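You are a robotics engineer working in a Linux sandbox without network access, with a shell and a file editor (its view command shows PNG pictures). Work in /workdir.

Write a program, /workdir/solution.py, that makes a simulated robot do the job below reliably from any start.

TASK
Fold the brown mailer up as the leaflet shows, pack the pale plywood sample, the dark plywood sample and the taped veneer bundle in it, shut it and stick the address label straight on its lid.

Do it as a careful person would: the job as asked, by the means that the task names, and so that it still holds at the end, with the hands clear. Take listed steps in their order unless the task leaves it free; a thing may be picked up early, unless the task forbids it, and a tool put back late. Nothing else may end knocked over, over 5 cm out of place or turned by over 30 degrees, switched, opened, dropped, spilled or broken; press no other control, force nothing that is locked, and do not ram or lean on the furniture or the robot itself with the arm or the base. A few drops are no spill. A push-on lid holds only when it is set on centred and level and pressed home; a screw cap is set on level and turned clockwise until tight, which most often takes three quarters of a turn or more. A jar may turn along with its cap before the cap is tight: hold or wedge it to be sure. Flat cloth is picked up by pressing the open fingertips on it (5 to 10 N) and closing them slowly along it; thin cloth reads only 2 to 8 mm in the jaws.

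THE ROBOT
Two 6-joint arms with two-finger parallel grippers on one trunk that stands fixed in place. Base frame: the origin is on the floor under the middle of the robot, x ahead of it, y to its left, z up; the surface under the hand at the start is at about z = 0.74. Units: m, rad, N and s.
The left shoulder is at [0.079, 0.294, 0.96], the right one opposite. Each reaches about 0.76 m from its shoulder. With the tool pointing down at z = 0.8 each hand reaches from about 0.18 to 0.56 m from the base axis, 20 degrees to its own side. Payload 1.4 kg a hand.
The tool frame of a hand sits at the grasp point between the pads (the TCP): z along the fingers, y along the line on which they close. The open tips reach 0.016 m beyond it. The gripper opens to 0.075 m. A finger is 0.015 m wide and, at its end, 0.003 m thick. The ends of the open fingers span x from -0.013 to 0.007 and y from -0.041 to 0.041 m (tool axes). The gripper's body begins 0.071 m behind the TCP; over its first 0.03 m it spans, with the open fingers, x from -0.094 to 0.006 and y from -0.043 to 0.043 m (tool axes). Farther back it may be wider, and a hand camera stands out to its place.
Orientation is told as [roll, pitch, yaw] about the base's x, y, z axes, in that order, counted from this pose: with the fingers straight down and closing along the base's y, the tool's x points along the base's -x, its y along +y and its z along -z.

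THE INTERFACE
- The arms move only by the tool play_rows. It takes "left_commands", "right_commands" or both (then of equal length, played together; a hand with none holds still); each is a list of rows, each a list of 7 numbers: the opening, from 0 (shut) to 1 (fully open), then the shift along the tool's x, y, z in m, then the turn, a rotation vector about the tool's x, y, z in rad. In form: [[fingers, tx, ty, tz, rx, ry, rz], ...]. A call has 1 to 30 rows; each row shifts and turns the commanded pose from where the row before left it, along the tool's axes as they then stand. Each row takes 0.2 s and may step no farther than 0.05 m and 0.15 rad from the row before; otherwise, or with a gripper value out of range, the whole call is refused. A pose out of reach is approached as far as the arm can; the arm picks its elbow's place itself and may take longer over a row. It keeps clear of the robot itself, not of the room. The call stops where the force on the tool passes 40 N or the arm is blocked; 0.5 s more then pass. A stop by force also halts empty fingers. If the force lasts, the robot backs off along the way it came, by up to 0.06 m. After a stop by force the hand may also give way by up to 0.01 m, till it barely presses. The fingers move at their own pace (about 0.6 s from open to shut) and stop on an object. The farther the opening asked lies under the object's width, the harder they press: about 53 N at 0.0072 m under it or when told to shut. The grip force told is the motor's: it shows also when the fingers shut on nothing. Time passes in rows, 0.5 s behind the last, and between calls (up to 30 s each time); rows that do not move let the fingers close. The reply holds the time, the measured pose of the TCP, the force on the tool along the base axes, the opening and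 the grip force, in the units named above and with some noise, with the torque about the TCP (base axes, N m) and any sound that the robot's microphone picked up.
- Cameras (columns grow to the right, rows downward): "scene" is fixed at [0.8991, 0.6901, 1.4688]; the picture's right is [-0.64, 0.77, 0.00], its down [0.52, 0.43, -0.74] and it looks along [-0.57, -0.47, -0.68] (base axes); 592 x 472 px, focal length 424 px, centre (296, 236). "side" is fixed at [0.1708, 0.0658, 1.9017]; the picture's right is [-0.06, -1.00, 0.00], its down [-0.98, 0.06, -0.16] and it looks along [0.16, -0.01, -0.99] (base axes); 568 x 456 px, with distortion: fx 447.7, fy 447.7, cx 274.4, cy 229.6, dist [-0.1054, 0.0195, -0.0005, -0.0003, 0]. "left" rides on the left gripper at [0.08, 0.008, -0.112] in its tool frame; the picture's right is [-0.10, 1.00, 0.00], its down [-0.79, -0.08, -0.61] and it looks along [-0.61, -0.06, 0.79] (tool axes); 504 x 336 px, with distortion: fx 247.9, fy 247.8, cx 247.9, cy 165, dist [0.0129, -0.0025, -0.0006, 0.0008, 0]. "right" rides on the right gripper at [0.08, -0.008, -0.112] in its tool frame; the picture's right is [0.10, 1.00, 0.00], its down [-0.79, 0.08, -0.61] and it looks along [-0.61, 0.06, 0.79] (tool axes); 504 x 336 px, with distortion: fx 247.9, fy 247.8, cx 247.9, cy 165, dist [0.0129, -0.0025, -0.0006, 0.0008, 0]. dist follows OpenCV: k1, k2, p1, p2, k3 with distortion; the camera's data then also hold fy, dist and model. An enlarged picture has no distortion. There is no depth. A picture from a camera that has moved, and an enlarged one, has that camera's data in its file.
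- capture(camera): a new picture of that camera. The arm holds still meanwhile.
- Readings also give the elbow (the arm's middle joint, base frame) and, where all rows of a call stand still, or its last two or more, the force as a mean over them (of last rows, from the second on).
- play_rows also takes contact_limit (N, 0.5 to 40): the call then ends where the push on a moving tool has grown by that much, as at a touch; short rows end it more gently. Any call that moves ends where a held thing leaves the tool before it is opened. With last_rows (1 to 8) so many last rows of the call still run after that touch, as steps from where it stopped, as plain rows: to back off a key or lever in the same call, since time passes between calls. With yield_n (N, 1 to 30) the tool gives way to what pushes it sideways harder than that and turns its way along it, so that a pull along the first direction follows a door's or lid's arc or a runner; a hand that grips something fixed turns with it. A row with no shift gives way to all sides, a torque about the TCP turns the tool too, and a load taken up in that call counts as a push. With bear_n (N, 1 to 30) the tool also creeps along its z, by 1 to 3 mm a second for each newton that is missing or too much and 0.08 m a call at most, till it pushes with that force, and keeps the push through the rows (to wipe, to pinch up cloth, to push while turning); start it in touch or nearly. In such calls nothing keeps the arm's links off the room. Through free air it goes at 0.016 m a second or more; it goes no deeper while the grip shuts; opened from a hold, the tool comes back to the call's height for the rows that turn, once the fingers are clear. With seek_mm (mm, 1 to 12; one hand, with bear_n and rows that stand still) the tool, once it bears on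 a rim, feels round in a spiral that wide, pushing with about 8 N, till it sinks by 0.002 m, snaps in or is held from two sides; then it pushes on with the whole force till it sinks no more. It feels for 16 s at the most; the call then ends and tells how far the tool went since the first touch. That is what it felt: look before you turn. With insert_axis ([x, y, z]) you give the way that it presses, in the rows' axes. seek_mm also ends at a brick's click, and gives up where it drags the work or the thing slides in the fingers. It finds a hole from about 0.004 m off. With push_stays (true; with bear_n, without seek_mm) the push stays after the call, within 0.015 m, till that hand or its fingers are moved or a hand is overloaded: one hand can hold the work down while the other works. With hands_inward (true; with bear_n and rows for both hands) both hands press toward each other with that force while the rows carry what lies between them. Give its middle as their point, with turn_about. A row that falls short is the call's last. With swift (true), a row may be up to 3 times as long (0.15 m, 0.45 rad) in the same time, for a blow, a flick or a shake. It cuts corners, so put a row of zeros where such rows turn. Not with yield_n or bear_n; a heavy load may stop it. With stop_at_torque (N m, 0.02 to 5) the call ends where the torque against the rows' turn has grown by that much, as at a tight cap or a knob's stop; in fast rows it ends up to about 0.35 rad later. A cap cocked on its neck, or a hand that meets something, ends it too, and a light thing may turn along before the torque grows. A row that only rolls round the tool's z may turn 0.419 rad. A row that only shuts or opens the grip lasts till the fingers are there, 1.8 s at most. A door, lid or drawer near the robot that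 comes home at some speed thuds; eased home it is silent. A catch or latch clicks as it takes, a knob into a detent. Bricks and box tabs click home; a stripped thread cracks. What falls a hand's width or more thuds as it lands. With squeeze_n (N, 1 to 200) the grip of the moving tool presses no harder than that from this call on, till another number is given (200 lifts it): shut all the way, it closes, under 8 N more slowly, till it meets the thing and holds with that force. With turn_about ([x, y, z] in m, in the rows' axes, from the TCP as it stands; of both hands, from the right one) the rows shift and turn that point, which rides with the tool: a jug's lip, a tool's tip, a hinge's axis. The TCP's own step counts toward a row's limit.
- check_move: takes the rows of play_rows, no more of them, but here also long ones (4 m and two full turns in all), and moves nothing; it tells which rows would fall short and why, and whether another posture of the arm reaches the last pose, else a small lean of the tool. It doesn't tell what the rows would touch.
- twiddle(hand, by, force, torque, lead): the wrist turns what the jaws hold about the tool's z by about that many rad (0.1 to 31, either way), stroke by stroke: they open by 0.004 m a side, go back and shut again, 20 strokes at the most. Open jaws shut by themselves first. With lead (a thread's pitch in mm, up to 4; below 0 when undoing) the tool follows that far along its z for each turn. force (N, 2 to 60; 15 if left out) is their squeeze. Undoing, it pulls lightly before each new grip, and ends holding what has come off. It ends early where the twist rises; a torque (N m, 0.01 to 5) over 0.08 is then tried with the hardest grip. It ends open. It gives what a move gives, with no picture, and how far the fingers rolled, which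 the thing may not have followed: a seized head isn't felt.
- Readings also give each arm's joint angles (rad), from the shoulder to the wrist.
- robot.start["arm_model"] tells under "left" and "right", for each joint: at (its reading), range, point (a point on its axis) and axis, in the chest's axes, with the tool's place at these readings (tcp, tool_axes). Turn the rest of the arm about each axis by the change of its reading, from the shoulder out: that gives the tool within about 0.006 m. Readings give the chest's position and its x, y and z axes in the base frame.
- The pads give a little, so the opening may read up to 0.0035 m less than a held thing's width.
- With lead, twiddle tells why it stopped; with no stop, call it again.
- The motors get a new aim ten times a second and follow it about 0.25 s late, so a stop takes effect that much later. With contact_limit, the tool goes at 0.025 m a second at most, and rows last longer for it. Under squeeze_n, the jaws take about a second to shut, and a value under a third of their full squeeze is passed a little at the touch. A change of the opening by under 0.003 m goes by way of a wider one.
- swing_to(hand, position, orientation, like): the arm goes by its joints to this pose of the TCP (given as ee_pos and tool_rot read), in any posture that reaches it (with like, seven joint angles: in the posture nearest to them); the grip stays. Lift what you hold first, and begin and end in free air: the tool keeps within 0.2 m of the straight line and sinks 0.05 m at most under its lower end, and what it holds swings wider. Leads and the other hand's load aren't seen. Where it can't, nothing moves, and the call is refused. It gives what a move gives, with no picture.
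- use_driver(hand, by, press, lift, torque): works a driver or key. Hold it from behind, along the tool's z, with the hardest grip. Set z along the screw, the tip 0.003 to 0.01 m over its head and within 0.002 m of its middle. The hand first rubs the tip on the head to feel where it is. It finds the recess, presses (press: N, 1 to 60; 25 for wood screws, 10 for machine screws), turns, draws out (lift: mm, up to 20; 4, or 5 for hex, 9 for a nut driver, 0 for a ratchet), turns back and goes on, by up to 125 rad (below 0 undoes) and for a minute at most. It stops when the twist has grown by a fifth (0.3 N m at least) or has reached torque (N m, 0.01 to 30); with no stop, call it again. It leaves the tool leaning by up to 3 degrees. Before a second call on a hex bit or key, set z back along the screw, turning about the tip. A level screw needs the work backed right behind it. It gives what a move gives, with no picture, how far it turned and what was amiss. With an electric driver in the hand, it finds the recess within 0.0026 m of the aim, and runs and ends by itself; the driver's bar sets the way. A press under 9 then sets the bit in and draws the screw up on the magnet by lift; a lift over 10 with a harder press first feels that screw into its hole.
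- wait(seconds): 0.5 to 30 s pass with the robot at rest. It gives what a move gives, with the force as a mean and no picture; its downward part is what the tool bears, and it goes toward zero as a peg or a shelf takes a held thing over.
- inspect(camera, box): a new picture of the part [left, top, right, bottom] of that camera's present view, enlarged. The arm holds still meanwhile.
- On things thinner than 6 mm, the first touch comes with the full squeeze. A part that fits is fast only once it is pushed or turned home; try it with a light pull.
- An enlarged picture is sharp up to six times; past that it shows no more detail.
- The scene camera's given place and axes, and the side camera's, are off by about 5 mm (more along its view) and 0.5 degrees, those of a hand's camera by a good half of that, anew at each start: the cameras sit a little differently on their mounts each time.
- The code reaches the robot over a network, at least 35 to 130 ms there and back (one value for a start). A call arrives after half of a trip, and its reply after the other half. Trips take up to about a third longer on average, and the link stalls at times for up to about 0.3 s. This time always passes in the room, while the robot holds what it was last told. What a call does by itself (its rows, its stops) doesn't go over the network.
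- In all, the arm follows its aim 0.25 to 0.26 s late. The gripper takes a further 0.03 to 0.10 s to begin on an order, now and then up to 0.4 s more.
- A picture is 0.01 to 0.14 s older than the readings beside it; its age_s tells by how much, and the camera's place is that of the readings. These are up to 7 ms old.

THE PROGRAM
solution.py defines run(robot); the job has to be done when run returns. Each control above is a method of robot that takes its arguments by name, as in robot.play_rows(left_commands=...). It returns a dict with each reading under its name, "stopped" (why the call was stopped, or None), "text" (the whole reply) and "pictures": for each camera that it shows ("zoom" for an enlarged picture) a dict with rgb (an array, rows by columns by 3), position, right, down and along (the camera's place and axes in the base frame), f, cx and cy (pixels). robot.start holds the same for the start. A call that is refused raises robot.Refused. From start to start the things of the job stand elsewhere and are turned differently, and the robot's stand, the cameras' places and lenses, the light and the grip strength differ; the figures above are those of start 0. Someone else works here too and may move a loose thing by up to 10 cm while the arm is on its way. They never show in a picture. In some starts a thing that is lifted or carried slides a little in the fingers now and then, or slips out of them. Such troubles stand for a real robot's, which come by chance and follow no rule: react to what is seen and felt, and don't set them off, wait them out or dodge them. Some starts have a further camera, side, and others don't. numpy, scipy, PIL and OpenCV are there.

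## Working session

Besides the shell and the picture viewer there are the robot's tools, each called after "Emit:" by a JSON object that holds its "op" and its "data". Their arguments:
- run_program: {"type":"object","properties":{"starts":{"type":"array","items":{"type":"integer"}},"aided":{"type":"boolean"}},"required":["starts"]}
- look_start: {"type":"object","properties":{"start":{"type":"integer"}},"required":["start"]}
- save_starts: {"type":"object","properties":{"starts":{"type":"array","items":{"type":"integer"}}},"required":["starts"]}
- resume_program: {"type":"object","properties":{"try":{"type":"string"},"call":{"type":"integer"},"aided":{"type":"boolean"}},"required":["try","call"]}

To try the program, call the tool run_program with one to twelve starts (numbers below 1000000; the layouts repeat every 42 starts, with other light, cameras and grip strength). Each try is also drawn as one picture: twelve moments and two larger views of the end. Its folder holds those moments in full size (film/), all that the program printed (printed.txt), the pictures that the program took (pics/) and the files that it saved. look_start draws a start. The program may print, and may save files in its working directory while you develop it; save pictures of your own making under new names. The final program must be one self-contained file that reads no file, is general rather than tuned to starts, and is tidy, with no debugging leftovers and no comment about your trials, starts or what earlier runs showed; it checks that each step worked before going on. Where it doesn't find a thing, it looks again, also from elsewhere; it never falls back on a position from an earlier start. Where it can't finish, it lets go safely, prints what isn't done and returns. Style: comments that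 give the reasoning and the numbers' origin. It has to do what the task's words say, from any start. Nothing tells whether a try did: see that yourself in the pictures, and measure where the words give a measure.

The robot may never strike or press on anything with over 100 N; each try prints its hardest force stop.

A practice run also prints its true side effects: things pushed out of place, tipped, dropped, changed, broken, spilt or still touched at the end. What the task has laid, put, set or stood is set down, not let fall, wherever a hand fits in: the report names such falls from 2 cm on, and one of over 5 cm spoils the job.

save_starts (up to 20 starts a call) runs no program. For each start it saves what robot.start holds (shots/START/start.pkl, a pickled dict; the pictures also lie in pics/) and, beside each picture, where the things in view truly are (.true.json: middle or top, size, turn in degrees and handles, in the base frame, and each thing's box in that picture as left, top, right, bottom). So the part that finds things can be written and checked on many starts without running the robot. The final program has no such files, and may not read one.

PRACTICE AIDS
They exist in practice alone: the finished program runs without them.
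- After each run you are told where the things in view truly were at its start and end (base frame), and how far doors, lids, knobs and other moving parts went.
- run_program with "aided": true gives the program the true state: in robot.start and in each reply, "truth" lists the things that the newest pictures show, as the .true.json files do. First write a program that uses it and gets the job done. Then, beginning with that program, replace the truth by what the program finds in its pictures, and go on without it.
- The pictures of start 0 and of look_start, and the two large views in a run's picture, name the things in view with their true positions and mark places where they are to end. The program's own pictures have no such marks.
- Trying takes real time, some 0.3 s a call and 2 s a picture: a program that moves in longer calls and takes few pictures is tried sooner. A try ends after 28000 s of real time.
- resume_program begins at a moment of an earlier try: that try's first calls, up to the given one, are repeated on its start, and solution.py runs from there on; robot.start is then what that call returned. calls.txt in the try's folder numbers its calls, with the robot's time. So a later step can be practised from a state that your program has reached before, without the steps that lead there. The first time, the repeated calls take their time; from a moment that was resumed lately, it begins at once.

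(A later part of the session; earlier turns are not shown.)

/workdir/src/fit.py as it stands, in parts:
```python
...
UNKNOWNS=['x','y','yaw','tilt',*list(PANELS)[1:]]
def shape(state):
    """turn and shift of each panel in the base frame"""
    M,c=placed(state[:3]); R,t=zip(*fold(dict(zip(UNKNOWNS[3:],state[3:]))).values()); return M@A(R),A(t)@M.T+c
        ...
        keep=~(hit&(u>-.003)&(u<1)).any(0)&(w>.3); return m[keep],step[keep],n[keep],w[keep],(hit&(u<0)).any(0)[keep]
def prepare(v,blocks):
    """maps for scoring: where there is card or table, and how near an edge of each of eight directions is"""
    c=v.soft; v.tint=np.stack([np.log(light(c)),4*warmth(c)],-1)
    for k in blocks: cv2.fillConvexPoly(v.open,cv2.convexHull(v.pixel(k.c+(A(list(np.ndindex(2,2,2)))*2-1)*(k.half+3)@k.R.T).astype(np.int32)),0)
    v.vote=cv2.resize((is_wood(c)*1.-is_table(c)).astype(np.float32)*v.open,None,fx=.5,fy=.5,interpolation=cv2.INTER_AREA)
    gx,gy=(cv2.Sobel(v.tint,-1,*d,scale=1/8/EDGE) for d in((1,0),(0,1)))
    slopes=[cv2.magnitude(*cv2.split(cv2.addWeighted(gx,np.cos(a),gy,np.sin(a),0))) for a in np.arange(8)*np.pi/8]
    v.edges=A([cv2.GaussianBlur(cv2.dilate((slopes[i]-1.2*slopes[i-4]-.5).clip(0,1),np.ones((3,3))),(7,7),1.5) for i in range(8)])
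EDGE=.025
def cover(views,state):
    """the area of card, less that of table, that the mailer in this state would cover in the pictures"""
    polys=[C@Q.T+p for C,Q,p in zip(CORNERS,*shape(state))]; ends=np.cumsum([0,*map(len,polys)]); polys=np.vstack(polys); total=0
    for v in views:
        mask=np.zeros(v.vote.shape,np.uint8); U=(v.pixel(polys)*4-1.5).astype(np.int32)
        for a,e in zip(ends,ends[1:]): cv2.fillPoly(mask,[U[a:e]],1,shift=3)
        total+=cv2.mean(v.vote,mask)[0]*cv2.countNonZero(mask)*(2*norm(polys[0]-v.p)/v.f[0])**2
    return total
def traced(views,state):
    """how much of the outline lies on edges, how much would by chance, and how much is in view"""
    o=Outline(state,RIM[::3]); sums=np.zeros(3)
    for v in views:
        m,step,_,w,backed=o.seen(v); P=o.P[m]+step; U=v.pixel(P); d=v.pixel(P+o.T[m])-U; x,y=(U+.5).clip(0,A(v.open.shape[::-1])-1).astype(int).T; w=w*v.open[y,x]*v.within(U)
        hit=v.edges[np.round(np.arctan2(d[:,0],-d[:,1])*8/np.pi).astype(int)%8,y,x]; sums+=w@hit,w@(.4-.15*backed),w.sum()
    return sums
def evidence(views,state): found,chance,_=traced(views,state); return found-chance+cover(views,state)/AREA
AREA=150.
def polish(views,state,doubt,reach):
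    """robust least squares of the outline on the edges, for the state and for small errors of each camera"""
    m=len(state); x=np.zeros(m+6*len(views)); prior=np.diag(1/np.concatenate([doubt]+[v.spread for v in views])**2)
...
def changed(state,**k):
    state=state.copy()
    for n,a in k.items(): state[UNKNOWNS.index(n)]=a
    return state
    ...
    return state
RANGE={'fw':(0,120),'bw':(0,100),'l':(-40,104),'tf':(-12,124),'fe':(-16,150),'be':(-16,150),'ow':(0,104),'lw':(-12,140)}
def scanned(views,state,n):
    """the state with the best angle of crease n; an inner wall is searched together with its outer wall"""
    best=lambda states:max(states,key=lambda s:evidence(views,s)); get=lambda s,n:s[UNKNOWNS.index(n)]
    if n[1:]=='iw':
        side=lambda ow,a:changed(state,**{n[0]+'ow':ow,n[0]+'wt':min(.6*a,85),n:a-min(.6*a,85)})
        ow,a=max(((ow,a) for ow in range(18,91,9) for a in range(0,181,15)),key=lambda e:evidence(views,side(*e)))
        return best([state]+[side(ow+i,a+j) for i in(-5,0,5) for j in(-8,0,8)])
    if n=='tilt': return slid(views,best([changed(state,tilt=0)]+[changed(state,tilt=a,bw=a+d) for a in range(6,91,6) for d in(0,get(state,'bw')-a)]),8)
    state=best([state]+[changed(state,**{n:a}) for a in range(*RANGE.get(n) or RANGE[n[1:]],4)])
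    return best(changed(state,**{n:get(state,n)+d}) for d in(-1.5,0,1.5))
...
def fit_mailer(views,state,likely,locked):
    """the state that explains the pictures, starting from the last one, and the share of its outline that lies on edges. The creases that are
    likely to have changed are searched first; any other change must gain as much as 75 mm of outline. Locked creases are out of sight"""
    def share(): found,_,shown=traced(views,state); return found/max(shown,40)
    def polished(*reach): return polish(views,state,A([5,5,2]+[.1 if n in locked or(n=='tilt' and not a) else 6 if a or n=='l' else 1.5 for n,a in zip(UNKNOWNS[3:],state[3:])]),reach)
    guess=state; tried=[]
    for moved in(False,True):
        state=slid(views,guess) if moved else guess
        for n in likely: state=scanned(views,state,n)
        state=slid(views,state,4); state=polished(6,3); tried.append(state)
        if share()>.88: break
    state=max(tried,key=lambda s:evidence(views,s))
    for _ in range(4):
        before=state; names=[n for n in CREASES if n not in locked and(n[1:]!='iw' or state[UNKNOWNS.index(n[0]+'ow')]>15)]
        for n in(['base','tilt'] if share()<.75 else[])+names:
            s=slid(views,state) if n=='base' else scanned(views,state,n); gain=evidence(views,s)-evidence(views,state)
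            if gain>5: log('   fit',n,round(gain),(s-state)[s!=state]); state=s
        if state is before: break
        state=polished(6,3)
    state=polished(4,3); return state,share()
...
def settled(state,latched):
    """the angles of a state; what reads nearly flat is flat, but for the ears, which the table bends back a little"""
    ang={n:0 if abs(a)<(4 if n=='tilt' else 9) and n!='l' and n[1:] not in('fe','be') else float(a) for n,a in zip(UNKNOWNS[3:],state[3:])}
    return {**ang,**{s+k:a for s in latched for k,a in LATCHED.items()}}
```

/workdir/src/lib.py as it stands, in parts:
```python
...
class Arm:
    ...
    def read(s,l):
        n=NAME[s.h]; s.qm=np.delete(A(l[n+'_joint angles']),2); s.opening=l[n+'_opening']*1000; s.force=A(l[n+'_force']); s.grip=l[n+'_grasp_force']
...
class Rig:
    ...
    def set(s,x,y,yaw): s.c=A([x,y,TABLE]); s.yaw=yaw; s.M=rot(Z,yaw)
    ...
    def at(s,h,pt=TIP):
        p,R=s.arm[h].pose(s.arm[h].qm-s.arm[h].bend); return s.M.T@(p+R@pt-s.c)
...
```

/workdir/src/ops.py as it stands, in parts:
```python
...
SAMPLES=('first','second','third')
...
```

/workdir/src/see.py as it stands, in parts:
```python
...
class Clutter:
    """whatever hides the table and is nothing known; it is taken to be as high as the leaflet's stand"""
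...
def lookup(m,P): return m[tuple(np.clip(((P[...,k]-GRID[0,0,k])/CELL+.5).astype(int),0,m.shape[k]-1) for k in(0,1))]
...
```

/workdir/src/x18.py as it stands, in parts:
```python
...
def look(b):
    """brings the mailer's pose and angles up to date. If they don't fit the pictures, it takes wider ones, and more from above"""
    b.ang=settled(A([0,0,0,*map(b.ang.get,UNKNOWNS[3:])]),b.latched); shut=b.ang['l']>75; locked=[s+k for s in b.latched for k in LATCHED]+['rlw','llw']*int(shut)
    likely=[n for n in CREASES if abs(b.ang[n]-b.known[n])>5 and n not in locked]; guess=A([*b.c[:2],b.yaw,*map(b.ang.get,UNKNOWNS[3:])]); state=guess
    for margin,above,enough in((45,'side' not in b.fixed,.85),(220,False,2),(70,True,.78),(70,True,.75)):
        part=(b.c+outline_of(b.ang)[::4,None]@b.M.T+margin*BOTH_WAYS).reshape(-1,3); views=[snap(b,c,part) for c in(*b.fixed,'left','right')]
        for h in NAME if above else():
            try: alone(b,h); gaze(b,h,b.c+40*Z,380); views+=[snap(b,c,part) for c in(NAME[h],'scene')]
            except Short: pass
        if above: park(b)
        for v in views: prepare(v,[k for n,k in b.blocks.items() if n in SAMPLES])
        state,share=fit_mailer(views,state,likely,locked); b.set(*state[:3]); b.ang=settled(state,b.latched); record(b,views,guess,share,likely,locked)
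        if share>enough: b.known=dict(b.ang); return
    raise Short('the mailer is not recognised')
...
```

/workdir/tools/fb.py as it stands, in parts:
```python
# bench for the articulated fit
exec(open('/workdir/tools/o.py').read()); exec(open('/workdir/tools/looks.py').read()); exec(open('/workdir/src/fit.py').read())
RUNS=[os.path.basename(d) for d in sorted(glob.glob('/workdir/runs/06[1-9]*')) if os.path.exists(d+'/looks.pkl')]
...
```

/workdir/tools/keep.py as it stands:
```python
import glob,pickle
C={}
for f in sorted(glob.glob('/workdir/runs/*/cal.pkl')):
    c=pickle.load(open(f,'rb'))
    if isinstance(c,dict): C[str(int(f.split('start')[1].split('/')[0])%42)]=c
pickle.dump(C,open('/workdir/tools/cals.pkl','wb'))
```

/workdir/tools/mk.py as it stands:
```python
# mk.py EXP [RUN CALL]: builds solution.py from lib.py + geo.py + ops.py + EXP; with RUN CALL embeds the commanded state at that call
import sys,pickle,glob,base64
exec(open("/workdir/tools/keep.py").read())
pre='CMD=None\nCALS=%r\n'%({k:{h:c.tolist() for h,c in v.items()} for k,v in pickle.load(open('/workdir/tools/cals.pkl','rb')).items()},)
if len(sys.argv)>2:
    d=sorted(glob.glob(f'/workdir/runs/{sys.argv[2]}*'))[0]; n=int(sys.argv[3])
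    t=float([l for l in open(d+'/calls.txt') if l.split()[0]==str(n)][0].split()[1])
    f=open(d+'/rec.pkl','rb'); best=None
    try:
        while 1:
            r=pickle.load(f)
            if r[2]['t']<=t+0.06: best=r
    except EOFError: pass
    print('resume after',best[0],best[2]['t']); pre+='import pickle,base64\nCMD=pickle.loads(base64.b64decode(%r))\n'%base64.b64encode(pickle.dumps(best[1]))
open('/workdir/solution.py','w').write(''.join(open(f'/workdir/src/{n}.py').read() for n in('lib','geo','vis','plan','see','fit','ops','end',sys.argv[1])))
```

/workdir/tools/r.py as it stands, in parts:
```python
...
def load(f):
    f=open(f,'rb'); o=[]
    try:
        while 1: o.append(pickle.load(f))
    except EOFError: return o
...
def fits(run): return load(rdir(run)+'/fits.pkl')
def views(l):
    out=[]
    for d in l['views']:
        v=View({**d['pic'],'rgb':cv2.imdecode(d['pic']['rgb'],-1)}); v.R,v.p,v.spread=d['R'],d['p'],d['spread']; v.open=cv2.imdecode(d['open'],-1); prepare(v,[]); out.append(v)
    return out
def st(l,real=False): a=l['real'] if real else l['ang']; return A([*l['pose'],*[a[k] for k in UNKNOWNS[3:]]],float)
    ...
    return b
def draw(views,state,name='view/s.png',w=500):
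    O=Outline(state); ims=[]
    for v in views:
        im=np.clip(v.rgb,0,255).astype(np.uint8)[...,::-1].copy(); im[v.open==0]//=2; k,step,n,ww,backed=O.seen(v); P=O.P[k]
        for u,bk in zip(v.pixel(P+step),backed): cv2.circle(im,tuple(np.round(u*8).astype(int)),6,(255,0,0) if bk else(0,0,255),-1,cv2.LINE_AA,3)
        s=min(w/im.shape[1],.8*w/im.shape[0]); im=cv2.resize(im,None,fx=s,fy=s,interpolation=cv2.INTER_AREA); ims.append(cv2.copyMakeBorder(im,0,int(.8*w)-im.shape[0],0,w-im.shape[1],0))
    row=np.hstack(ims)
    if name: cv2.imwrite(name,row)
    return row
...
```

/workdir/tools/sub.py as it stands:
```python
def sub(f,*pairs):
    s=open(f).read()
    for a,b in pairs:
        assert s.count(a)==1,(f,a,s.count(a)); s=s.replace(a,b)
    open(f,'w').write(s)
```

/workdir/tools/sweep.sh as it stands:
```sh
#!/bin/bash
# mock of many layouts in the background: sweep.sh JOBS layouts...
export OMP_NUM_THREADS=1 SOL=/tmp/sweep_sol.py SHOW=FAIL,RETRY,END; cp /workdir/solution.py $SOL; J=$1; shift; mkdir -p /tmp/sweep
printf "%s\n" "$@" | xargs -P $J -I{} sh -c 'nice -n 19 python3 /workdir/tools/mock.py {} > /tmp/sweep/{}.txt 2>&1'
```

```bash
cd /workdir; python3 tools/mk.py x18; export OMP_NUM_THREADS=1; (SHOW="FAIL,RETRY,END,plan la,plan clo,cost l" python3 tools/mock.py 0 2>&1 | tail -20) & 
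cat > tools/refit.py <<'E'
# refit.py RUN [starts]: fits all recorded looks of a run again and lists the errors
exec(open('/workdir/tools/r.py').read())
def errs(l,state):
    a=settled(state,set()); shut=a['l']>75
    return ' '.join(f'{k}{a[k]-v:+.0f}' for k,v in l['real'].items() if abs(a[k]-v)>9 and k not in l['locked'] and not(shut and k=='tf') and k[1:] not in('wt','iw'))
for d in sorted(glob.glob(f'/workdir/runs/{sys.argv[1]}_start*')):
    s=d.split('start')[1]
    if sys.argv[2:] and s not in sys.argv[2:]: continue
    o=[]
    for i,l in enumerate(load(d+'/fits.pkl')):
        if os.environ.get('ONLY') and not eval(os.environ['ONLY']): continue
        if os.environ.get('OLD'): e=errs(l,st(l))
        else:
            V=views(l)
            if 'table' in l: [prepare(v,[],l['table']) for v in V]
            state,share=fit_mailer(V,l['guess'],l['likely'],l['locked']); e=errs(l,state)+f' q{share:.2f}'*(share<.85)
        if e: o.append(f'{i}:{e}')
    print(s,' | '.join(o),flush=True)
E
OLD=1 python3 tools/refit.py 068; python3 -c "
exec(open('/workdir/tools/r.py').read())
print(fits('068/263')[-1].keys())"; wait
```

```text
252 
253 
256 
257 2:lfe-11
258 
259 
260 
262 
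263 23:tf-29 | 24:tf-43 | 25:tf-42
264 2:rfe+34 | 3:rfe+34 | 4:rfe+35 | 20:tf-30 | 21:tf-43 | 22:tf-45
265 28:l-11 | 29:l-11 | 30:l-11
266 
dict_keys(['t', 'views', 'guess', 'likely', 'locked', 'pose', 'ang', 'real', 'th', 'packed', 'things', 'clutter', 'table'])
start 0 time 941 cpu 33
cost lbe 4.9
cost lbe 2.4
cost lfe 0.1
cost low 0.4
cost low inf
cost low 2.1
cost llw 3.0
cost l 2.9
plan close 2.8 left [  0.   68.5 182.5] [ 0.5  0.1 -0.9] [59, 59, 60, 61, 54, 45, 45, 44, 43, 43, 42, 38, 44, 48, 75, 75, 75, 75, 75]
cost label 0
plan label 4.9 [ 0.8  0.3 -0.5] [ 0.3  0.7 -0.7] [ 0.  0. -1.]
plan lay 5.7 5 [ 18.  -24.7  69.8]
END None [1, 1, 1, 1, 1, 1, 1, 1, 1, 1, 1, 1, 1, 1, 1, 1, 1, 1, 1] 34
```

```bash
cd /workdir; export OMP_NUM_THREADS=1; python3 - <<'E'
exec(open('/workdir/tools/r.py').read())
rows=[]
for run,i in(('068/263',23),('068/264',20),('068/264',2)):
    l=fits(run)[i]; V=views(l); s=st(l); n='tf' if i>2 else 'rfe'; print(run,l['real'][n],l['guess'][UNKNOWNS.index(n)],l['likely'])
    for a in range(12,75,8) if i>2 else range(-8,45,8): t=changed(s,**{n:a}); print(a,[(round(traced([v],t)[0]-traced([v],t)[1]),round(cover([v],t)/AREA)) for v in V],round(evidence(V,t)))
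    rows.append(draw(V,s,None,380)); rows[-1]=cv2.copyMakeBorder(rows[-1],0,0,0,1520-rows[-1].shape[1],0)
cv2.imwrite('view/s.png',np.vstack(rows))
E
```

```text
068/263 50.8 54.0 ['tf']
12 [(9, 16), (34, 256), (50, 419), (47, 279)] 1111
20 [(9, 16), (34, 269), (49, 419), (48, 278)] 1123
28 [(9, 16), (34, 275), (51, 418), (48, 276)] 1127
36 [(9, 16), (35, 275), (52, 414), (49, 272)] 1123
44 [(9, 16), (35, 275), (51, 412), (50, 269)] 1118
52 [(9, 16), (47, 276), (54, 408), (56, 263)] 1131
60 [(9, 16), (37, 276), (53, 408), (48, 256)] 1104
68 [(9, 16), (42, 276), (52, 408), (50, 250)] 1103
068/264 50.2 54.0 ['tf']
12 [(12, 32), (30, 251), (48, 480), (55, 228)] 1135
20 [(12, 32), (40, 260), (49, 477), (56, 226)] 1153
28 [(13, 32), (38, 260), (49, 472), (57, 224)] 1144
36 [(13, 32), (38, 260), (50, 468), (55, 221)] 1137
44 [(14, 32), (40, 261), (51, 462), (58, 218)] 1136
52 [(13, 32), (46, 261), (53, 455), (61, 214)] 1135
60 [(13, 32), (40, 261), (47, 445), (60, 214)] 1110
68 [(12, 32), (44, 260), (51, 435), (57, 214)] 1105
068/264 -36.6 0.3377932014181924 ['fw']
-8 [(28, 271), (75, 867), (42, 409), (52, 1018)] 2761
0 [(28, 271), (72, 868), (42, 408), (52, 1018)] 2758
8 [(28, 271), (71, 870), (42, 408), (50, 1018)] 2758
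16 [(28, 271), (72, 870), (42, 408), (50, 1018)] 2759
24 [(28, 271), (71, 870), (42, 408), (50, 1018)] 2758
32 [(28, 271), (71, 870), (42, 408), (49, 1018)] 2757
40 [(28, 271), (72, 870), (41, 408), (49, 1018)] 2756
```

View /workdir/view/s.png

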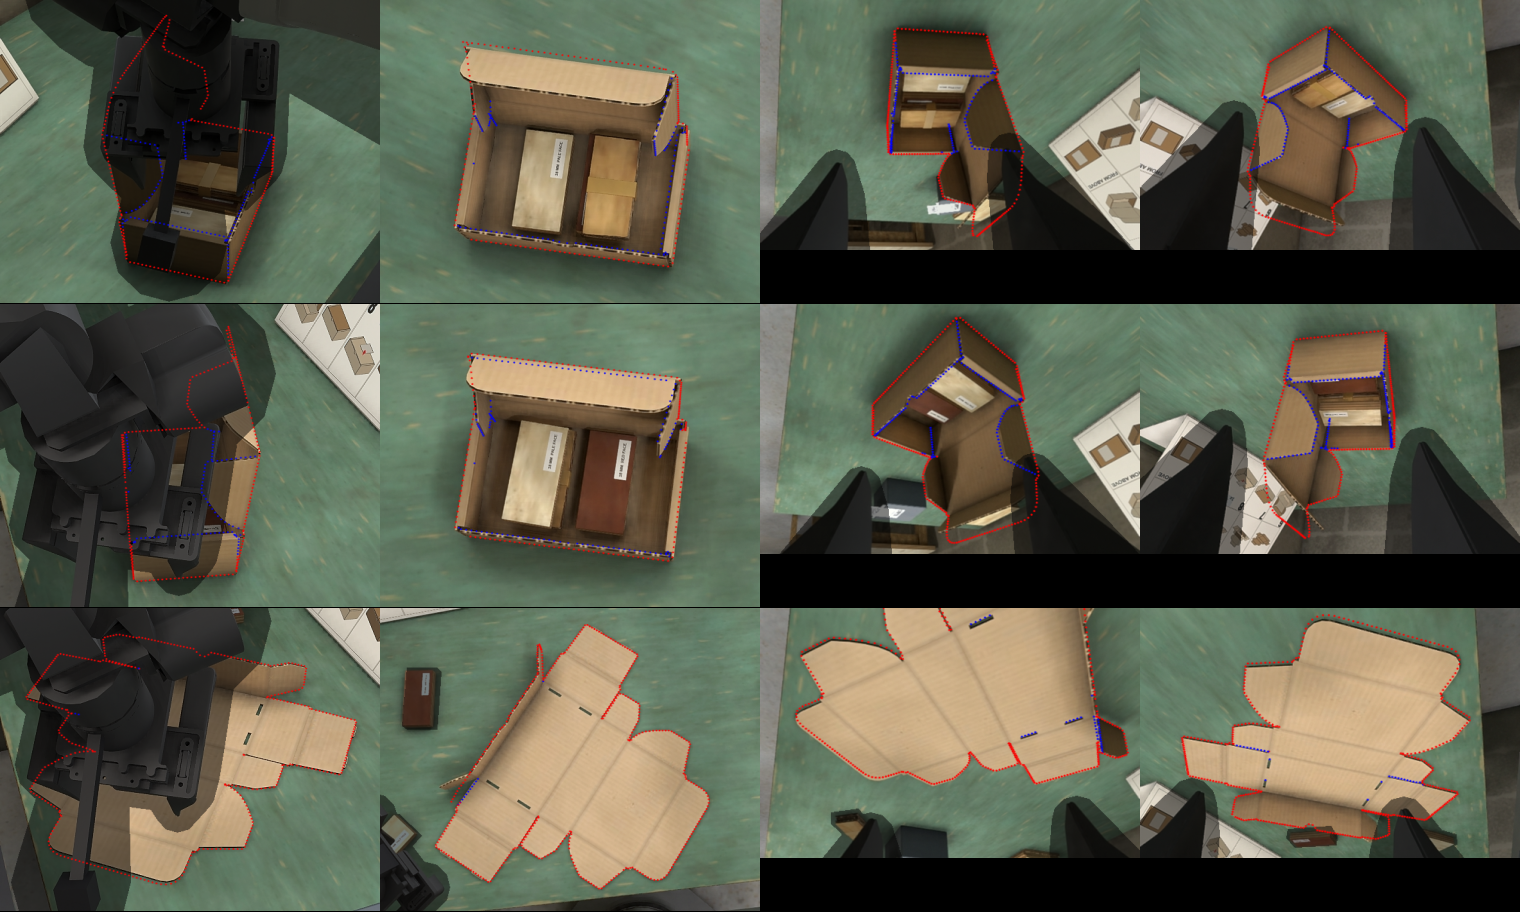

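```bash
cd /workdir; export OMP_NUM_THREADS=1; python3 - <<'E'
exec(open('tools/sub.py').read())
sub('src/fit.py',
("def prepare(v,blocks):","def prepare(v,blocks,clutter=None):"),
("interpolation=cv2.INTER_AREA)\n","""interpolation=cv2.INTER_AREA)
    if clutter:
        y,x=np.indices(v.vote.shape)*2; ray=np.stack([(x-v.c[0])/v.f[0],(y-v.c[1])/v.f[1],1+0*x],-1)@v.R.T; ray/=np.maximum(-ray[...,2:],.01); at=lambda z:v.p+ray*(v.p[2]-TABLE-z)
        v.vote=np.minimum(v.vote,(lookup(clutter.table,at(0))>0)&(lookup(clutter.gap,at(100))>0))
"""),
("'fe':(-16,150),'be':(-16,150)","'fe':(-44,150),'be':(-44,150)"),
("def scanned(views,state,n):","def scanned(views,state,n,guess):"),
("best=lambda states:max(states,key=lambda s:evidence(views,s)); get","best=lambda states:max(states,key=lambda s:belief(views,s,guess)); get"),
("AREA=150.\n","""AREA=150.
def belief(views,state,guess): return evidence(views,state)-8*np.minimum(np.abs(state-guess)[3:]/20,1).sum()
"""),
("state=scanned(views,state,n)\n        state=slid","state=scanned(views,state,n,guess)\n        state=slid"),
("else scanned(views,state,n); gain=evidence(views,s)-evidence(views,state)\n            if gain>5","else scanned(views,state,n,guess); gain=belief(views,s,guess)-belief(views,state,guess)\n            if gain>2"),
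)
sub('src/x18.py',("if n in SAMPLES])\n","if n in SAMPLES],b.blocks['clutter'])\n"))
sub('tools/refit.py',("if 'table' in l: [prepare(v,[],l['table']) for v in V]","c=Clutter.__new__(Clutter); c.gap=l['clutter'].astype(np.float32); c.table=l['table']; [prepare(v,[],c) for v in V]"))
E
time (python3 tools/refit.py 068 263 265 252 256 258 260 > /tmp/a.txt 2>&1 & python3 tools/refit.py 068 264 253 257 259 262 266; wait; cat /tmp/a.txt)
```

```text
Traceback (most recent call last):
  File "/workdir/tools/refit.py", line 16, in <module>
    state,share=fit_mailer(V,l['guess'],l['likely'],l['locked']); e=errs(l,state)+f' q{share:.2f}'*(share<.85)
                                                                                  ~~~~~~~~~~~~~~~~^^~~~~~~~~~~
TypeError: can't multiply sequence by non-int of type 'numpy.bool'Traceback (most recent call last):
  File "/workdir/tools/refit.py", line 16, in <module>
    state,share=fit_mailer(V,l['guess'],l['likely'],l['locked']); e=errs(l,state)+f' q{share:.2f}'*(share<.85)
                                                                                  ~~~~~~~~~~~~~~~~^^~~~~~~~~~~
TypeError: can't multiply sequence by non-int of type 'numpy.bool'

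real	0m1.510s
user	0m2.735s
sys	0m0.212s
```

```bash
cd /workdir; export OMP_NUM_THREADS=1; sed -i 's/\*(share<.85)/*int(share<.85)/' tools/refit.py
time (python3 tools/refit.py 068 263 265 252 256 258 260 > /tmp/a.txt 2>&1 & python3 tools/refit.py 068 264 253 257 259 262 266; wait; cat /tmp/a.txt)
```

```text
253 
257 2:lfe-11
259 
262 
264 
266 
252 
256 
258 
260 
263 
265 28:l-11 | 29:l-11 | 30:l-11
real	4m4.122s
user	7m50.157s
sys	0m1.093s
```

```bash
cd /workdir; export OMP_NUM_THREADS=1; python3 tools/mk.py x18
SHOW="FAIL,RETRY,END,plan la" python3 tools/mock.py 2 2>&1 | tail; rm -rf /tmp/sweep; nohup tools/sweep.sh 1 25 26 29 28 30 31 32 33 34 35 36 37 38 39 40 41 1 3 4 5 6 7 8 10 11 12 13 14 18 >/dev/null 2>&1 &
```

```text
start 2 time 903 cpu 43
plan label 4.5 [-0.3  0.9 -0.4] [ 0.   0.7 -0.7] [ 0.  0. -1.]
plan lay 5.3 5 [ 18.  -24.7  69.8]
END None [1, 1, 1, 1, 1, 1, 1, 1, 1, 1, 1, 1, 1, 1, 1, 1, 1, 1, 1] 43
```

Emit:
{"op": "run_program", "data": {"starts": [254,261,267,268,269,271,272,273,274,275,276,279], "aided": true}}

```text
start 254: the program ran to its end; ended at 1266 s after 706 calls; force stops 0; side effects: none; picture: runs/069_start254/film.png
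truly, at the start (base frame, m): brown mailer middle [0.379, 0.147, 0.741], turned -125.0 degrees; pale plywood sample middle [0.293, 0.505, 0.749], turned -111.0 degrees; brown mailer inside top [0.382, 0.145, 0.743], turned -125.0 degrees; dark plywood sample middle [0.538, 0.403, 0.749], turned -56.0 degrees; taped veneer bundle middle [0.368, -0.26, 0.749], turned -161.0 degrees; address label middle [0.535, -0.213, 0.815], turned -81.0 degrees; brown mailer front wall middle [0.302, 0.2, 0.741], turned to 0.0 degrees (shut 90.0, open 0.0); brown mailer left front ear middle [0.376, 0.304, 0.741], turned to -0.0 degrees (shut 90.0, open 0.0); brown mailer left outer wall middle [0.456, 0.258, 0.741], turned to 0.0 degrees (shut 90.0, open 0.0); brown mailer right front ear middle [0.231, 0.095, 0.741], turned to -0.0 degrees (shut 90.0, open 0.0); brown mailer left wall top middle [0.475, 0.287, 0.741], turned to 0.0 degrees (shut 90.0, open 0.0); brown mailer back wall middle [0.455, 0.094, 0.741], turned to -0.0 degrees (shut 90.0, open 0.0); brown mailer right outer wall middle [0.302, 0.036, 0.741], turned to 0.0 degrees (shut 90.0, open 0.0); brown mailer left inner wall middle [0.495, 0.315, 0.741], turned to 0.0 degrees (shut 90.0, open 0.0); brown mailer left back ear middle [0.527, 0.199, 0.741], turned to 0.0 degrees (shut 90.0, open 0.0); brown mailer right wall top middle [0.282, 0.007, 0.741], turned to 0.0 degrees (shut 90.0, open 0.0)
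truly, at the end (base frame, m): brown mailer middle [0.42, 0.087, 0.741], turned -101.0 degrees; brown mailer inside top [0.424, 0.086, 0.743], turned -101.0 degrees; dark plywood sample middle [0.42, 0.086, 0.77], turned -11.0 degrees; taped veneer bundle middle [0.422, 0.052, 0.752], turned 169.0 degrees; address label middle [0.413, 0.07, 0.803], turned -101.0 degrees; brown mailer left wall top middle [0.439, 0.185, 0.805], turned to 81.4 degrees (shut 90.0, open 0.0); brown mailer left front ear middle [0.405, 0.192, 0.773], turned to 89.5 degrees (shut 90.0, open 0.0); brown mailer left inner wall middle [0.439, 0.182, 0.775], turned to 97.9 degrees (shut 90.0, open 0.0); brown mailer left outer wall middle [0.44, 0.189, 0.773], turned to 89.6 degrees (shut 90.0, open 0.0); brown mailer front wall middle [0.359, 0.099, 0.773], turned to 88.2 degrees (shut 90.0, open 0.0); brown mailer left lid wing middle [0.445, 0.171, 0.779], turned to 102.8 degrees (shut 90.0, open 0.0); brown mailer tuck flap middle [0.367, 0.097, 0.772], turned to 80.3 degrees (shut 90.0, open 0.0); brown mailer lid middle [0.429, 0.085, 0.802], turned to 98.4 degrees (shut 90.0, open 0.0); brown mailer left back ear middle [0.476, 0.178, 0.775], turned to 89.7 degrees (shut 90.0, open 0.0); brown mailer right wall top middle [0.401, -0.012, 0.805], turned to 79.4 degrees (shut 90.0, open 0.0); brown mailer right front ear middle [0.367, -0.005, 0.773], turned to 89.5 degrees (shut 90.0, open 0.0)
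truly, parts that move: brown mailer front wall turns from 90 (shut) to 0 (open) degrees: 0 at the start, 0 to 143.5 on the way, 88.2 at the end; brown mailer left front ear turns from 90 (shut) to 0 (open) degrees: -0 at the start, -17.1 to 144.5 on the way, 89.5 at the end; brown mailer left outer wall turns from 90 (shut) to 0 (open) degrees: 0 at the start, -2.3 to 90.4 on the way, 89.6 at the end; brown mailer right front ear turns from 90 (shut) to 0 (open) degrees: -0 at the start, -19.8 to 140.9 on the way, 89.5 at the end; brown mailer left wall top turns from 90 (shut) to 0 (open) degrees: 0 at the start, -1.1 to 98.4 on the way, 81.4 at the end; brown mailer back wall turns from 90 (shut) to 0 (open) degrees: -0 at the start, -0.3 to 88.3 on the way, 83.7 at the end; brown mailer right outer wall turns from 90 (shut) to 0 (open) degrees: 0 at the start, -0.1 to 90.4 on the way, 89.6 at the end; brown mailer left inner wall turns from 90 (shut) to 0 (open) degrees: 0 at the start, -0.8 to 106.8 on the way, 97.9 at the end

start 261: the program ran to its end; ended at 164 s after 107 calls; force stops 0; side effects: none; picture: runs/069_start261/film.png
truly, at the start (base frame, m): brown mailer middle [0.363, 0.085, 0.741], turned -106.0 degrees; pale plywood sample middle [0.385, 0.454, 0.749], turned -71.0 degrees; brown mailer inside top [0.367, 0.084, 0.743], turned -106.0 degrees; dark plywood sample middle [0.55, 0.417, 0.749], turned 68.0 degrees; taped veneer bundle middle [0.307, -0.278, 0.749], turned -157.0 degrees; address label middle [0.565, -0.177, 0.815], turned -102.0 degrees; brown mailer left front ear middle [0.309, 0.232, 0.741], turned to -0.0 degrees (shut 90.0, open 0.0); brown mailer left outer wall middle [0.399, 0.215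, 0.741], turned to 0.0 degrees (shut 90.0, open 0.0); brown mailer left wall top middle [0.408, 0.249, 0.741], turned to 0.0 degrees (shut 90.0, open 0.0); brown mailer left inner wall middle [0.418, 0.282, 0.741], turned to 0.0 degrees (shut 90.0, open 0.0); brown mailer front wall middle [0.273, 0.11, 0.741], turned to 0.0 degrees (shut 90.0, open 0.0); brown mailer left back ear middle [0.485, 0.183, 0.741], turned to 0.0 degrees (shut 90.0, open 0.0); brown mailer right wall top middle [0.317, -0.079, 0.741], turned to 0.0 degrees (shut 90.0, open 0.0); brown mailer right inner wall middle [0.308, -0.112, 0.741], turned to 0.0 degrees (shut 90.0, open 0.0); brown mailer right outer wall middle [0.327, -0.045, 0.741], turned to 0.0 degrees (shut 90.0, open 0.0); brown mailer right front ear middle [0.24, -0.013, 0.741], turned to -0.0 degrees (shut 90.0, open 0.0)
truly, at the end (base frame, m): brown mailer middle [0.363, 0.083, 0.741], turned -105.0 degrees; pale plywood sample middle [0.385, 0.454, 0.749], turned -71.0 degrees; brown mailer inside top [0.366, 0.082, 0.743], turned -105.0 degrees; dark plywood sample middle [0.55, 0.417, 0.749], turned 68.0 degrees; taped veneer bundle middle [0.307, -0.278, 0.749], turned -157.0 degrees; address label middle [0.565, -0.177, 0.815], turned -102.0 degrees; brown mailer left front ear middle [0.308, 0.23, 0.742], turned to 0.0 degrees (shut 90.0, open 0.0); brown mailer left wall top middle [0.408, 0.247, 0.742], turned to -0.0 degrees (shut 90.0, open 0.0); brown mailer left outer wall middle [0.399, 0.213, 0.742], turned to 0.1 degrees (shut 90.0, open 0.0); brown mailer left inner wall middle [0.417, 0.28, 0.742], turned to -0.0 degrees (shut 90.0, open 0.0); brown mailer right inner wall middle [0.308, -0.114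, 0.742], turned to -0.0 degrees (shut 90.0, open 0.0); brown mailer front wall middle [0.273, 0.108, 0.742], turned to 0.1 degrees (shut 90.0, open 0.0); brown mailer right wall top middle [0.317, -0.081, 0.742], turned to -0.0 degrees (shut 90.0, open 0.0); brown mailer right outer wall middle [0.327, -0.047, 0.742], turned to 0.0 degrees (shut 90.0, open 0.0); brown mailer left back ear middle [0.485, 0.181, 0.742], turned to 0.0 degrees (shut 90.0, open 0.0); brown mailer right back ear middle [0.417, -0.064, 0.742], turned to 0.0 degrees (shut 90.0, open 0.0)
truly, parts that move: brown mailer left front ear turns from 90 (shut) to 0 (open) degrees: -0 at the start, -0 to -0 on the way, 0 at the end; brown mailer left outer wall turns from 90 (shut) to 0 (open) degrees: 0 at the start, 0 to 0.1 on the way, 0.1 at the end; brown mailer left wall top turns from 90 (shut) to 0 (open) degrees: 0 at the start, 0 to 0 on the way, -0 at the end; brown mailer left inner wall turns from 90 (shut) to 0 (open) degrees: 0 at the start, 0 to 0 on the way, -0 at the end; brown mailer front wall turns from 90 (shut) to 0 (open) degrees: 0 at the start, 0 to 0.1 on the way, 0.1 at the end; brown mailer left back ear turns from 90 (shut) to 0 (open) degrees: 0 at the start, 0 to 0 on the way, 0 at the end; brown mailer right wall top turns from 90 (shut) to 0 (open) degrees: 0 at the start, 0 to 0 on the way, -0 at the end; brown mailer right inner wall turns from 90 (shut) to 0 (open) degrees: 0 at the start, 0 to 0 on the way, -0 at the end

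start 267: the program ran to its end; ended at 1295 s after 718 calls; force stops 0; side effects: none; picture: runs/069_start267/film.png
truly, at the start (base frame, m): brown mailer middle [0.394, 0.01, 0.741], turned 7.0 degrees; pale plywood sample middle [0.293, 0.371, 0.749], turned -122.0 degrees; brown mailer inside top [0.393, 0.014, 0.743], turned 7.0 degrees; dark plywood sample middle [0.447, 0.566, 0.749], turned -81.0 degrees; taped veneer bundle middle [0.345, -0.226, 0.749], turned 78.0 degrees; address label middle [0.501, -0.243, 0.815], turned -60.0 degrees; brown mailer left front ear middle [0.278, -0.095, 0.741], turned to -0.0 degrees (shut 90.0, open 0.0); brown mailer front wall middle [0.404, -0.082, 0.741], turned to 0.0 degrees (shut 90.0, open 0.0); brown mailer left outer wall middle [0.26, -0.005, 0.741], turned to 0.0 degrees (shut 90.0, open 0.0); brown mailer left wall top middle [0.225, -0.009, 0.741], turned to 0.0 degrees (shut 90.0, open 0.0); brown mailer lid middle [0.373, 0.194, 0.741], turned to -0.0 degrees (shut 90.0, open 0.0); brown mailer tuck flap middle [0.363, 0.281, 0.741], turned to -0.0 degrees (shut 90.0, open 0.0); brown mailer left lid wing middle [0.258, 0.181, 0.741], turned to 0.0 degrees (shut 90.0, open 0.0); brown mailer left inner wall middle [0.191, -0.013, 0.741], turned to 0.0 degrees (shut 90.0, open 0.0); brown mailer back wall middle [0.383, 0.103, 0.741], turned to -0.0 degrees (shut 90.0, open 0.0); brown mailer left back ear middle [0.257, 0.087, 0.741], turned to 0.0 degrees (shut 90.0, open 0.0)
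truly, at the end (base frame, m): brown mailer middle [0.418, 0.069, 0.741], turned -94.0 degrees; pale plywood sample middle [0.421, 0.067, 0.77], turned 174.0 degrees; brown mailer inside top [0.422, 0.069, 0.743], turned -94.0 degrees; taped veneer bundle middle [0.412, 0.037, 0.752], turned -4.0 degrees; address label middle [0.426, 0.049, 0.804], turned -94.0 degrees; brown mailer left wall top middle [0.425, 0.169, 0.805], turned to 79.1 degrees (shut 90.0, open 0.0); brown mailer left front ear middle [0.39, 0.172, 0.773], turned to 89.5 degrees (shut 90.0, open 0.0); brown mailer left outer wall middle [0.425, 0.173, 0.773], turned to 89.6 degrees (shut 90.0, open 0.0); brown mailer left inner wall middle [0.424, 0.166, 0.775], turned to 100.1 degrees (shut 90.0, open 0.0); brown mailer left lid wing middle [0.432, 0.157, 0.779], turned to 98.0 degrees (shut 90.0, open 0.0); brown mailer front wall middle [0.356, 0.074, 0.773], turned to 88.1 degrees (shut 90.0, open 0.0); brown mailer left back ear middle [0.462, 0.167, 0.775], turned to 89.6 degrees (shut 90.0, open 0.0); brown mailer tuck flap middle [0.363, 0.073, 0.772], turned to 80.4 degrees (shut 90.0, open 0.0); brown mailer lid middle [0.426, 0.069, 0.802], turned to 98.4 degrees (shut 90.0, open 0.0); brown mailer right wall top middle [0.411, -0.031, 0.805], turned to 80.1 degrees (shut 90.0, open 0.0); brown mailer right front ear middle [0.376, -0.028, 0.773], turned to 89.5 degrees (shut 90.0, open 0.0)
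truly, parts that move: brown mailer left front ear turns from 90 (shut) to 0 (open) degrees: -0 at the start, -16.8 to 144.3 on the way, 89.5 at the end; brown mailer front wall turns from 90 (shut) to 0 (open) degrees: 0 at the start, 0 to 142.4 on the way, 88.1 at the end; brown mailer left outer wall turns from 90 (shut) to 0 (open) degrees: 0 at the start, -3.9 to 90.4 on the way, 89.6 at the end; brown mailer left wall top turns from 90 (shut) to 0 (open) degrees: 0 at the start, -1.6 to 87.6 on the way, 79.1 at the end; brown mailer lid turns from 90 (shut) to 0 (open) degrees: -0 at the start, -7.6 to 98.5 on the way, 98.4 at the end; brown mailer tuck flap turns from 90 (shut) to 0 (open) degrees: -0 at the start, -0.3 to 115.2 on the way, 80.4 at the end; brown mailer left lid wing turns from 90 (shut) to 0 (open) degrees: 0 at the start, 0 to 164.2 on the way, 98 at the end; brown mailer left inner wall turns from 90 (shut) to 0 (open) degrees: 0 at the start, -1.2 to 110.9 on the way, 100.1 at the end

start 268: the program ran to its end; ended at 803 s after 415 calls; force stops 0; side effects: none; picture: runs/069_start268/film.png
truly, at the start (base frame, m): brown mailer middle [0.417, 0.142, 0.741], turned -86.0 degrees; pale plywood sample middle [0.272, 0.41, 0.749], turned 69.0 degrees; brown mailer inside top [0.421, 0.143, 0.743], turned -86.0 degrees; dark plywood sample middle [0.561, 0.489, 0.749], turned 60.0 degrees; taped veneer bundle middle [0.397, -0.286, 0.749], turned -95.0 degrees; address label middle [0.509, -0.187, 0.815], turned -59.0 degrees; brown mailer left front ear middle [0.318, 0.264, 0.741], turned to -0.0 degrees (shut 90.0, open 0.0); brown mailer front wall middle [0.324, 0.137, 0.741], turned to 0.0 degrees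 (shut 90.0, open 0.0); brown mailer left outer wall middle [0.409, 0.277, 0.741], turned to 0.0 degrees (shut 90.0, open 0.0); brown mailer left wall top middle [0.407, 0.312, 0.741], turned to 0.0 degrees (shut 90.0, open 0.0); brown mailer left inner wall middle [0.405, 0.346, 0.741], turned to 0.0 degrees (shut 90.0, open 0.0); brown mailer left back ear middle [0.501, 0.275, 0.741], turned to 0.0 degrees (shut 90.0, open 0.0); brown mailer back wall middle [0.51, 0.148, 0.741], turned to -0.0 degrees (shut 90.0, open 0.0); brown mailer right front ear middle [0.333, 0.01, 0.741], turned to -0.0 degrees (shut 90.0, open 0.0); brown mailer right outer wall middle [0.425, 0.008, 0.741], turned to 0.0 degrees (shut 90.0, open 0.0); brown mailer left lid wing middle [0.595, 0.269, 0.741], turned to 0.0 degrees (shut 90.0, open 0.0)
truly, at the end (base frame, m): brown mailer middle [0.374, 0.286, 0.742], turned -116.0 degrees; pale plywood sample middle [0.384, 0.652, 0.749], turned 118.0 degrees; brown mailer inside top [0.378, 0.284, 0.743], turned -116.0 degrees; dark plywood sample middle [0.281, 0.555, 0.749], turned 0.0 degrees; taped veneer bundle middle [0.397, -0.286, 0.749], turned -95.0 degrees; address label middle [0.509, -0.187, 0.815], turned -59.0 degrees; brown mailer front wall middle [0.317, 0.314, 0.773], turned to 85.7 degrees (shut 90.0, open 0.0); brown mailer right front ear middle [0.257, 0.201, 0.771], turned to -8.9 degrees (shut 90.0, open 0.0); brown mailer right back ear middle [0.389, 0.166, 0.782], turned to 88.5 degrees (shut 90.0, open 0.0); brown mailer left front ear middle [0.369, 0.429, 0.771], turned to -6.7 degrees (shut 90.0, open 0.0); brown mailer right outer wall middle [0.315, 0.164, 0.742], turned to 0.1 degrees (shut 90.0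, open 0.0); brown mailer lid middle [0.512, 0.218, 0.823], turned to -0.1 degrees (shut 90.0, open 0.0); brown mailer back wall middle [0.451, 0.248, 0.762], turned to 41.4 degrees (shut 90.0, open 0.0); brown mailer right lid wing middle [0.462, 0.114, 0.823], turned to 0.3 degrees (shut 90.0, open 0.0); brown mailer right wall top middle [0.3, 0.133, 0.742], turned to 0.2 degrees (shut 90.0, open 0.0); brown mailer left back ear middle [0.477, 0.346, 0.782], turned to 90.2 degrees (shut 90.0, open 0.0)
truly, parts that move: brown mailer left front ear turns from 90 (shut) to 0 (open) degrees: -0 at the start, -9.1 to -0 on the way, -6.7 at the end; brown mailer front wall turns from 90 (shut) to 0 (open) degrees: 0 at the start, 0 to 144.1 on the way, 85.7 at the end; brown mailer left outer wall turns from 90 (shut) to 0 (open) degrees: 0 at the start, 0 to 0.4 on the way, 0.2 at the end; brown mailer left wall top turns from 90 (shut) to 0 (open) degrees: 0 at the start, 0 to 0 on the way, -0 at the end; brown mailer left inner wall turns from 90 (shut) to 0 (open) degrees: 0 at the start, 0 to 0 on the way, -0 at the end; brown mailer left back ear turns from 90 (shut) to 0 (open) degrees: 0 at the start, 0 to 152.1 on the way, 90.2 at the end; brown mailer back wall turns from 90 (shut) to 0 (open) degrees: -0 at the start, -0.1 to 87 on the way, 41.4 at the end; brown mailer right front ear turns from 90 (shut) to 0 (open) degrees: -0 at the start, -21.6 to 12.2 on the way, -8.9 at the end

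start 269: the program ran to its end; ended at 1232 s after 670 calls; force stops 0; side effects: none; picture: runs/069_start269/film.png
truly, at the start (base frame, m): brown mailer middle [0.489, 0.141, 0.741], turned -143.0 degrees; pale plywood sample middle [0.435, 0.449, 0.749], turned -74.0 degrees; brown mailer inside top [0.491, 0.138, 0.743], turned -143.0 degrees; dark plywood sample middle [0.585, 0.423, 0.749], turned -165.0 degrees; taped veneer bundle middle [0.525, -0.383, 0.749], turned 1.0 degrees; address label middle [0.482, -0.224, 0.815], turned -110.0 degrees; brown mailer front wall middle [0.433, 0.216, 0.741], turned to 0.0 degrees (shut 90.0, open 0.0); brown mailer right front ear middle [0.332, 0.139, 0.741], turned to -0.0 degrees (shut 90.0, open 0.0); brown mailer right outer wall middle [0.381, 0.061, 0.741], turned to 0.0 degrees (shut 90.0, open 0.0); brown mailer right wall top middle [0.353, 0.04, 0.741], turned to 0.0 degrees (shut 90.0, open 0.0); brown mailer left front ear middle [0.536, 0.291, 0.741], turned to -0.0 degrees (shut 90.0, open 0.0); brown mailer right inner wall middle [0.325, 0.019, 0.741], turned to 0.0 degrees (shut 90.0, open 0.0); brown mailer left outer wall middle [0.597, 0.222, 0.741], turned to 0.0 degrees (shut 90.0, open 0.0); brown mailer back wall middle [0.545, 0.067, 0.741], turned to -0.0 degrees (shut 90.0, open 0.0); brown mailer right back ear middle [0.442, -0.008, 0.741], turned to 0.0 degrees (shut 90.0, open 0.0); brown mailer left wall top middle [0.625, 0.243, 0.741], turned to 0.0 degrees (shut 90.0, open 0.0)
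truly, at the end (base frame, m): brown mailer middle [0.402, 0.065, 0.741], turned -104.0 degrees; brown mailer inside top [0.406, 0.064, 0.743], turned -104.0 degrees; dark plywood sample middle [0.409, 0.095, 0.752], turned 165.0 degrees; taped veneer bundle middle [0.403, 0.064, 0.77], turned -14.0 degrees; address label middle [0.482, -0.224, 0.815], turned -110.0 degrees; brown mailer left wall top middle [0.427, 0.162, 0.805], turned to 80.6 degrees (shut 90.0, open 0.0); brown mailer left front ear middle [0.393, 0.171, 0.772], turned to 89.5 degrees (shut 90.0, open 0.0); brown mailer left outer wall middle [0.428, 0.165, 0.773], turned to 89.6 degrees (shut 90.0, open 0.0); brown mailer left inner wall middle [0.426, 0.159, 0.775], turned to 98.7 degrees (shut 90.0, open 0.0); brown mailer left lid wing middle [0.431, 0.147, 0.779], turned to 102.9 degrees (shut 90.0, open 0.0); brown mailer front wall middle [0.342, 0.08, 0.773], turned to 88.5 degrees (shut 90.0, open 0.0); brown mailer tuck flap middle [0.349, 0.079, 0.772], turned to 80.3 degrees (shut 90.0, open 0.0); brown mailer lid middle [0.41, 0.063, 0.802], turned to 98.4 degrees (shut 90.0, open 0.0); brown mailer left back ear middle [0.463, 0.153, 0.775], turned to 89.5 degrees (shut 90.0, open 0.0); brown mailer right wall top middle [0.377, -0.032, 0.805], turned to 78.6 degrees (shut 90.0, open 0.0); label feeder middle [0.518, -0.237, 0.777], turned -110.0 degrees
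truly, parts that move: brown mailer front wall turns from 90 (shut) to 0 (open) degrees: 0 at the start, 0 to 140.1 on the way, 88.5 at the end; brown mailer right front ear turns from 90 (shut) to 0 (open) degrees: -0 at the start, -10.8 to 144.5 on the way, 89.5 at the end; brown mailer right outer wall turns from 90 (shut) to 0 (open) degrees: 0 at the start, -0.5 to 90.4 on the way, 89.6 at the end; brown mailer right wall top turns from 90 (shut) to 0 (open) degrees: 0 at the start, -0.9 to 87 on the way, 78.6 at the end; brown mailer left front ear turns from 90 (shut) to 0 (open) degrees: -0 at the start, -10.8 to 147 on the way, 89.5 at the end; brown mailer right inner wall turns from 90 (shut) to 0 (open) degrees: 0 at the start, -0.7 to 109.1 on the way, 100.6 at the end; brown mailer left outer wall turns from 90 (shut) to 0 (open) degrees: 0 at the start, 0 to 90.4 on the way, 89.6 at the end; brown mailer back wall turns from 90 (shut) to 0 (open) degrees: -0 at the start, -0.1 to 89.4 on the way, 84.2 at the end

start 271: the program ran to its end; ended at 1448 s after 813 calls; force stops 0; side effects: none; picture: runs/069_start271/film.png
truly, at the start (base frame, m): brown mailer middle [0.394, 0.101, 0.741], turned -97.0 degrees; pale plywood sample middle [0.274, 0.355, 0.749], turned 22.0 degrees; brown mailer inside top [0.398, 0.1, 0.743], turned -97.0 degrees; dark plywood sample middle [0.553, 0.445, 0.749], turned 86.0 degrees; taped veneer bundle middle [0.285, -0.291, 0.749], turned 17.0 degrees; address label middle [0.512, -0.312, 0.815], turned -116.0 degrees; brown mailer left front ear middle [0.318, 0.238, 0.741], turned to -0.0 degrees (shut 90.0, open 0.0); brown mailer right inner wall middle [0.37, -0.102, 0.741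], turned to 0.0 degrees (shut 90.0, open 0.0); brown mailer right wall top middle [0.374, -0.068, 0.741], turned to 0.0 degrees (shut 90.0, open 0.0); brown mailer right outer wall middle [0.378, -0.034, 0.741], turned to 0.0 degrees (shut 90.0, open 0.0); brown mailer right front ear middle [0.288, -0.015, 0.741], turned to -0.0 degrees (shut 90.0, open 0.0); brown mailer left outer wall middle [0.41, 0.235, 0.741], turned to 0.0 degrees (shut 90.0, open 0.0); brown mailer left wall top middle [0.414, 0.269, 0.741], turned to 0.0 degrees (shut 90.0, open 0.0); brown mailer left inner wall middle [0.418, 0.303, 0.741], turned to 0.0 degrees (shut 90.0, open 0.0); brown mailer front wall middle [0.302, 0.111, 0.741], turned to 0.0 degrees (shut 90.0, open 0.0); brown mailer right back ear middle [0.47, -0.037, 0.741], turned to 0.0 degrees (shut 90.0, open 0.0)
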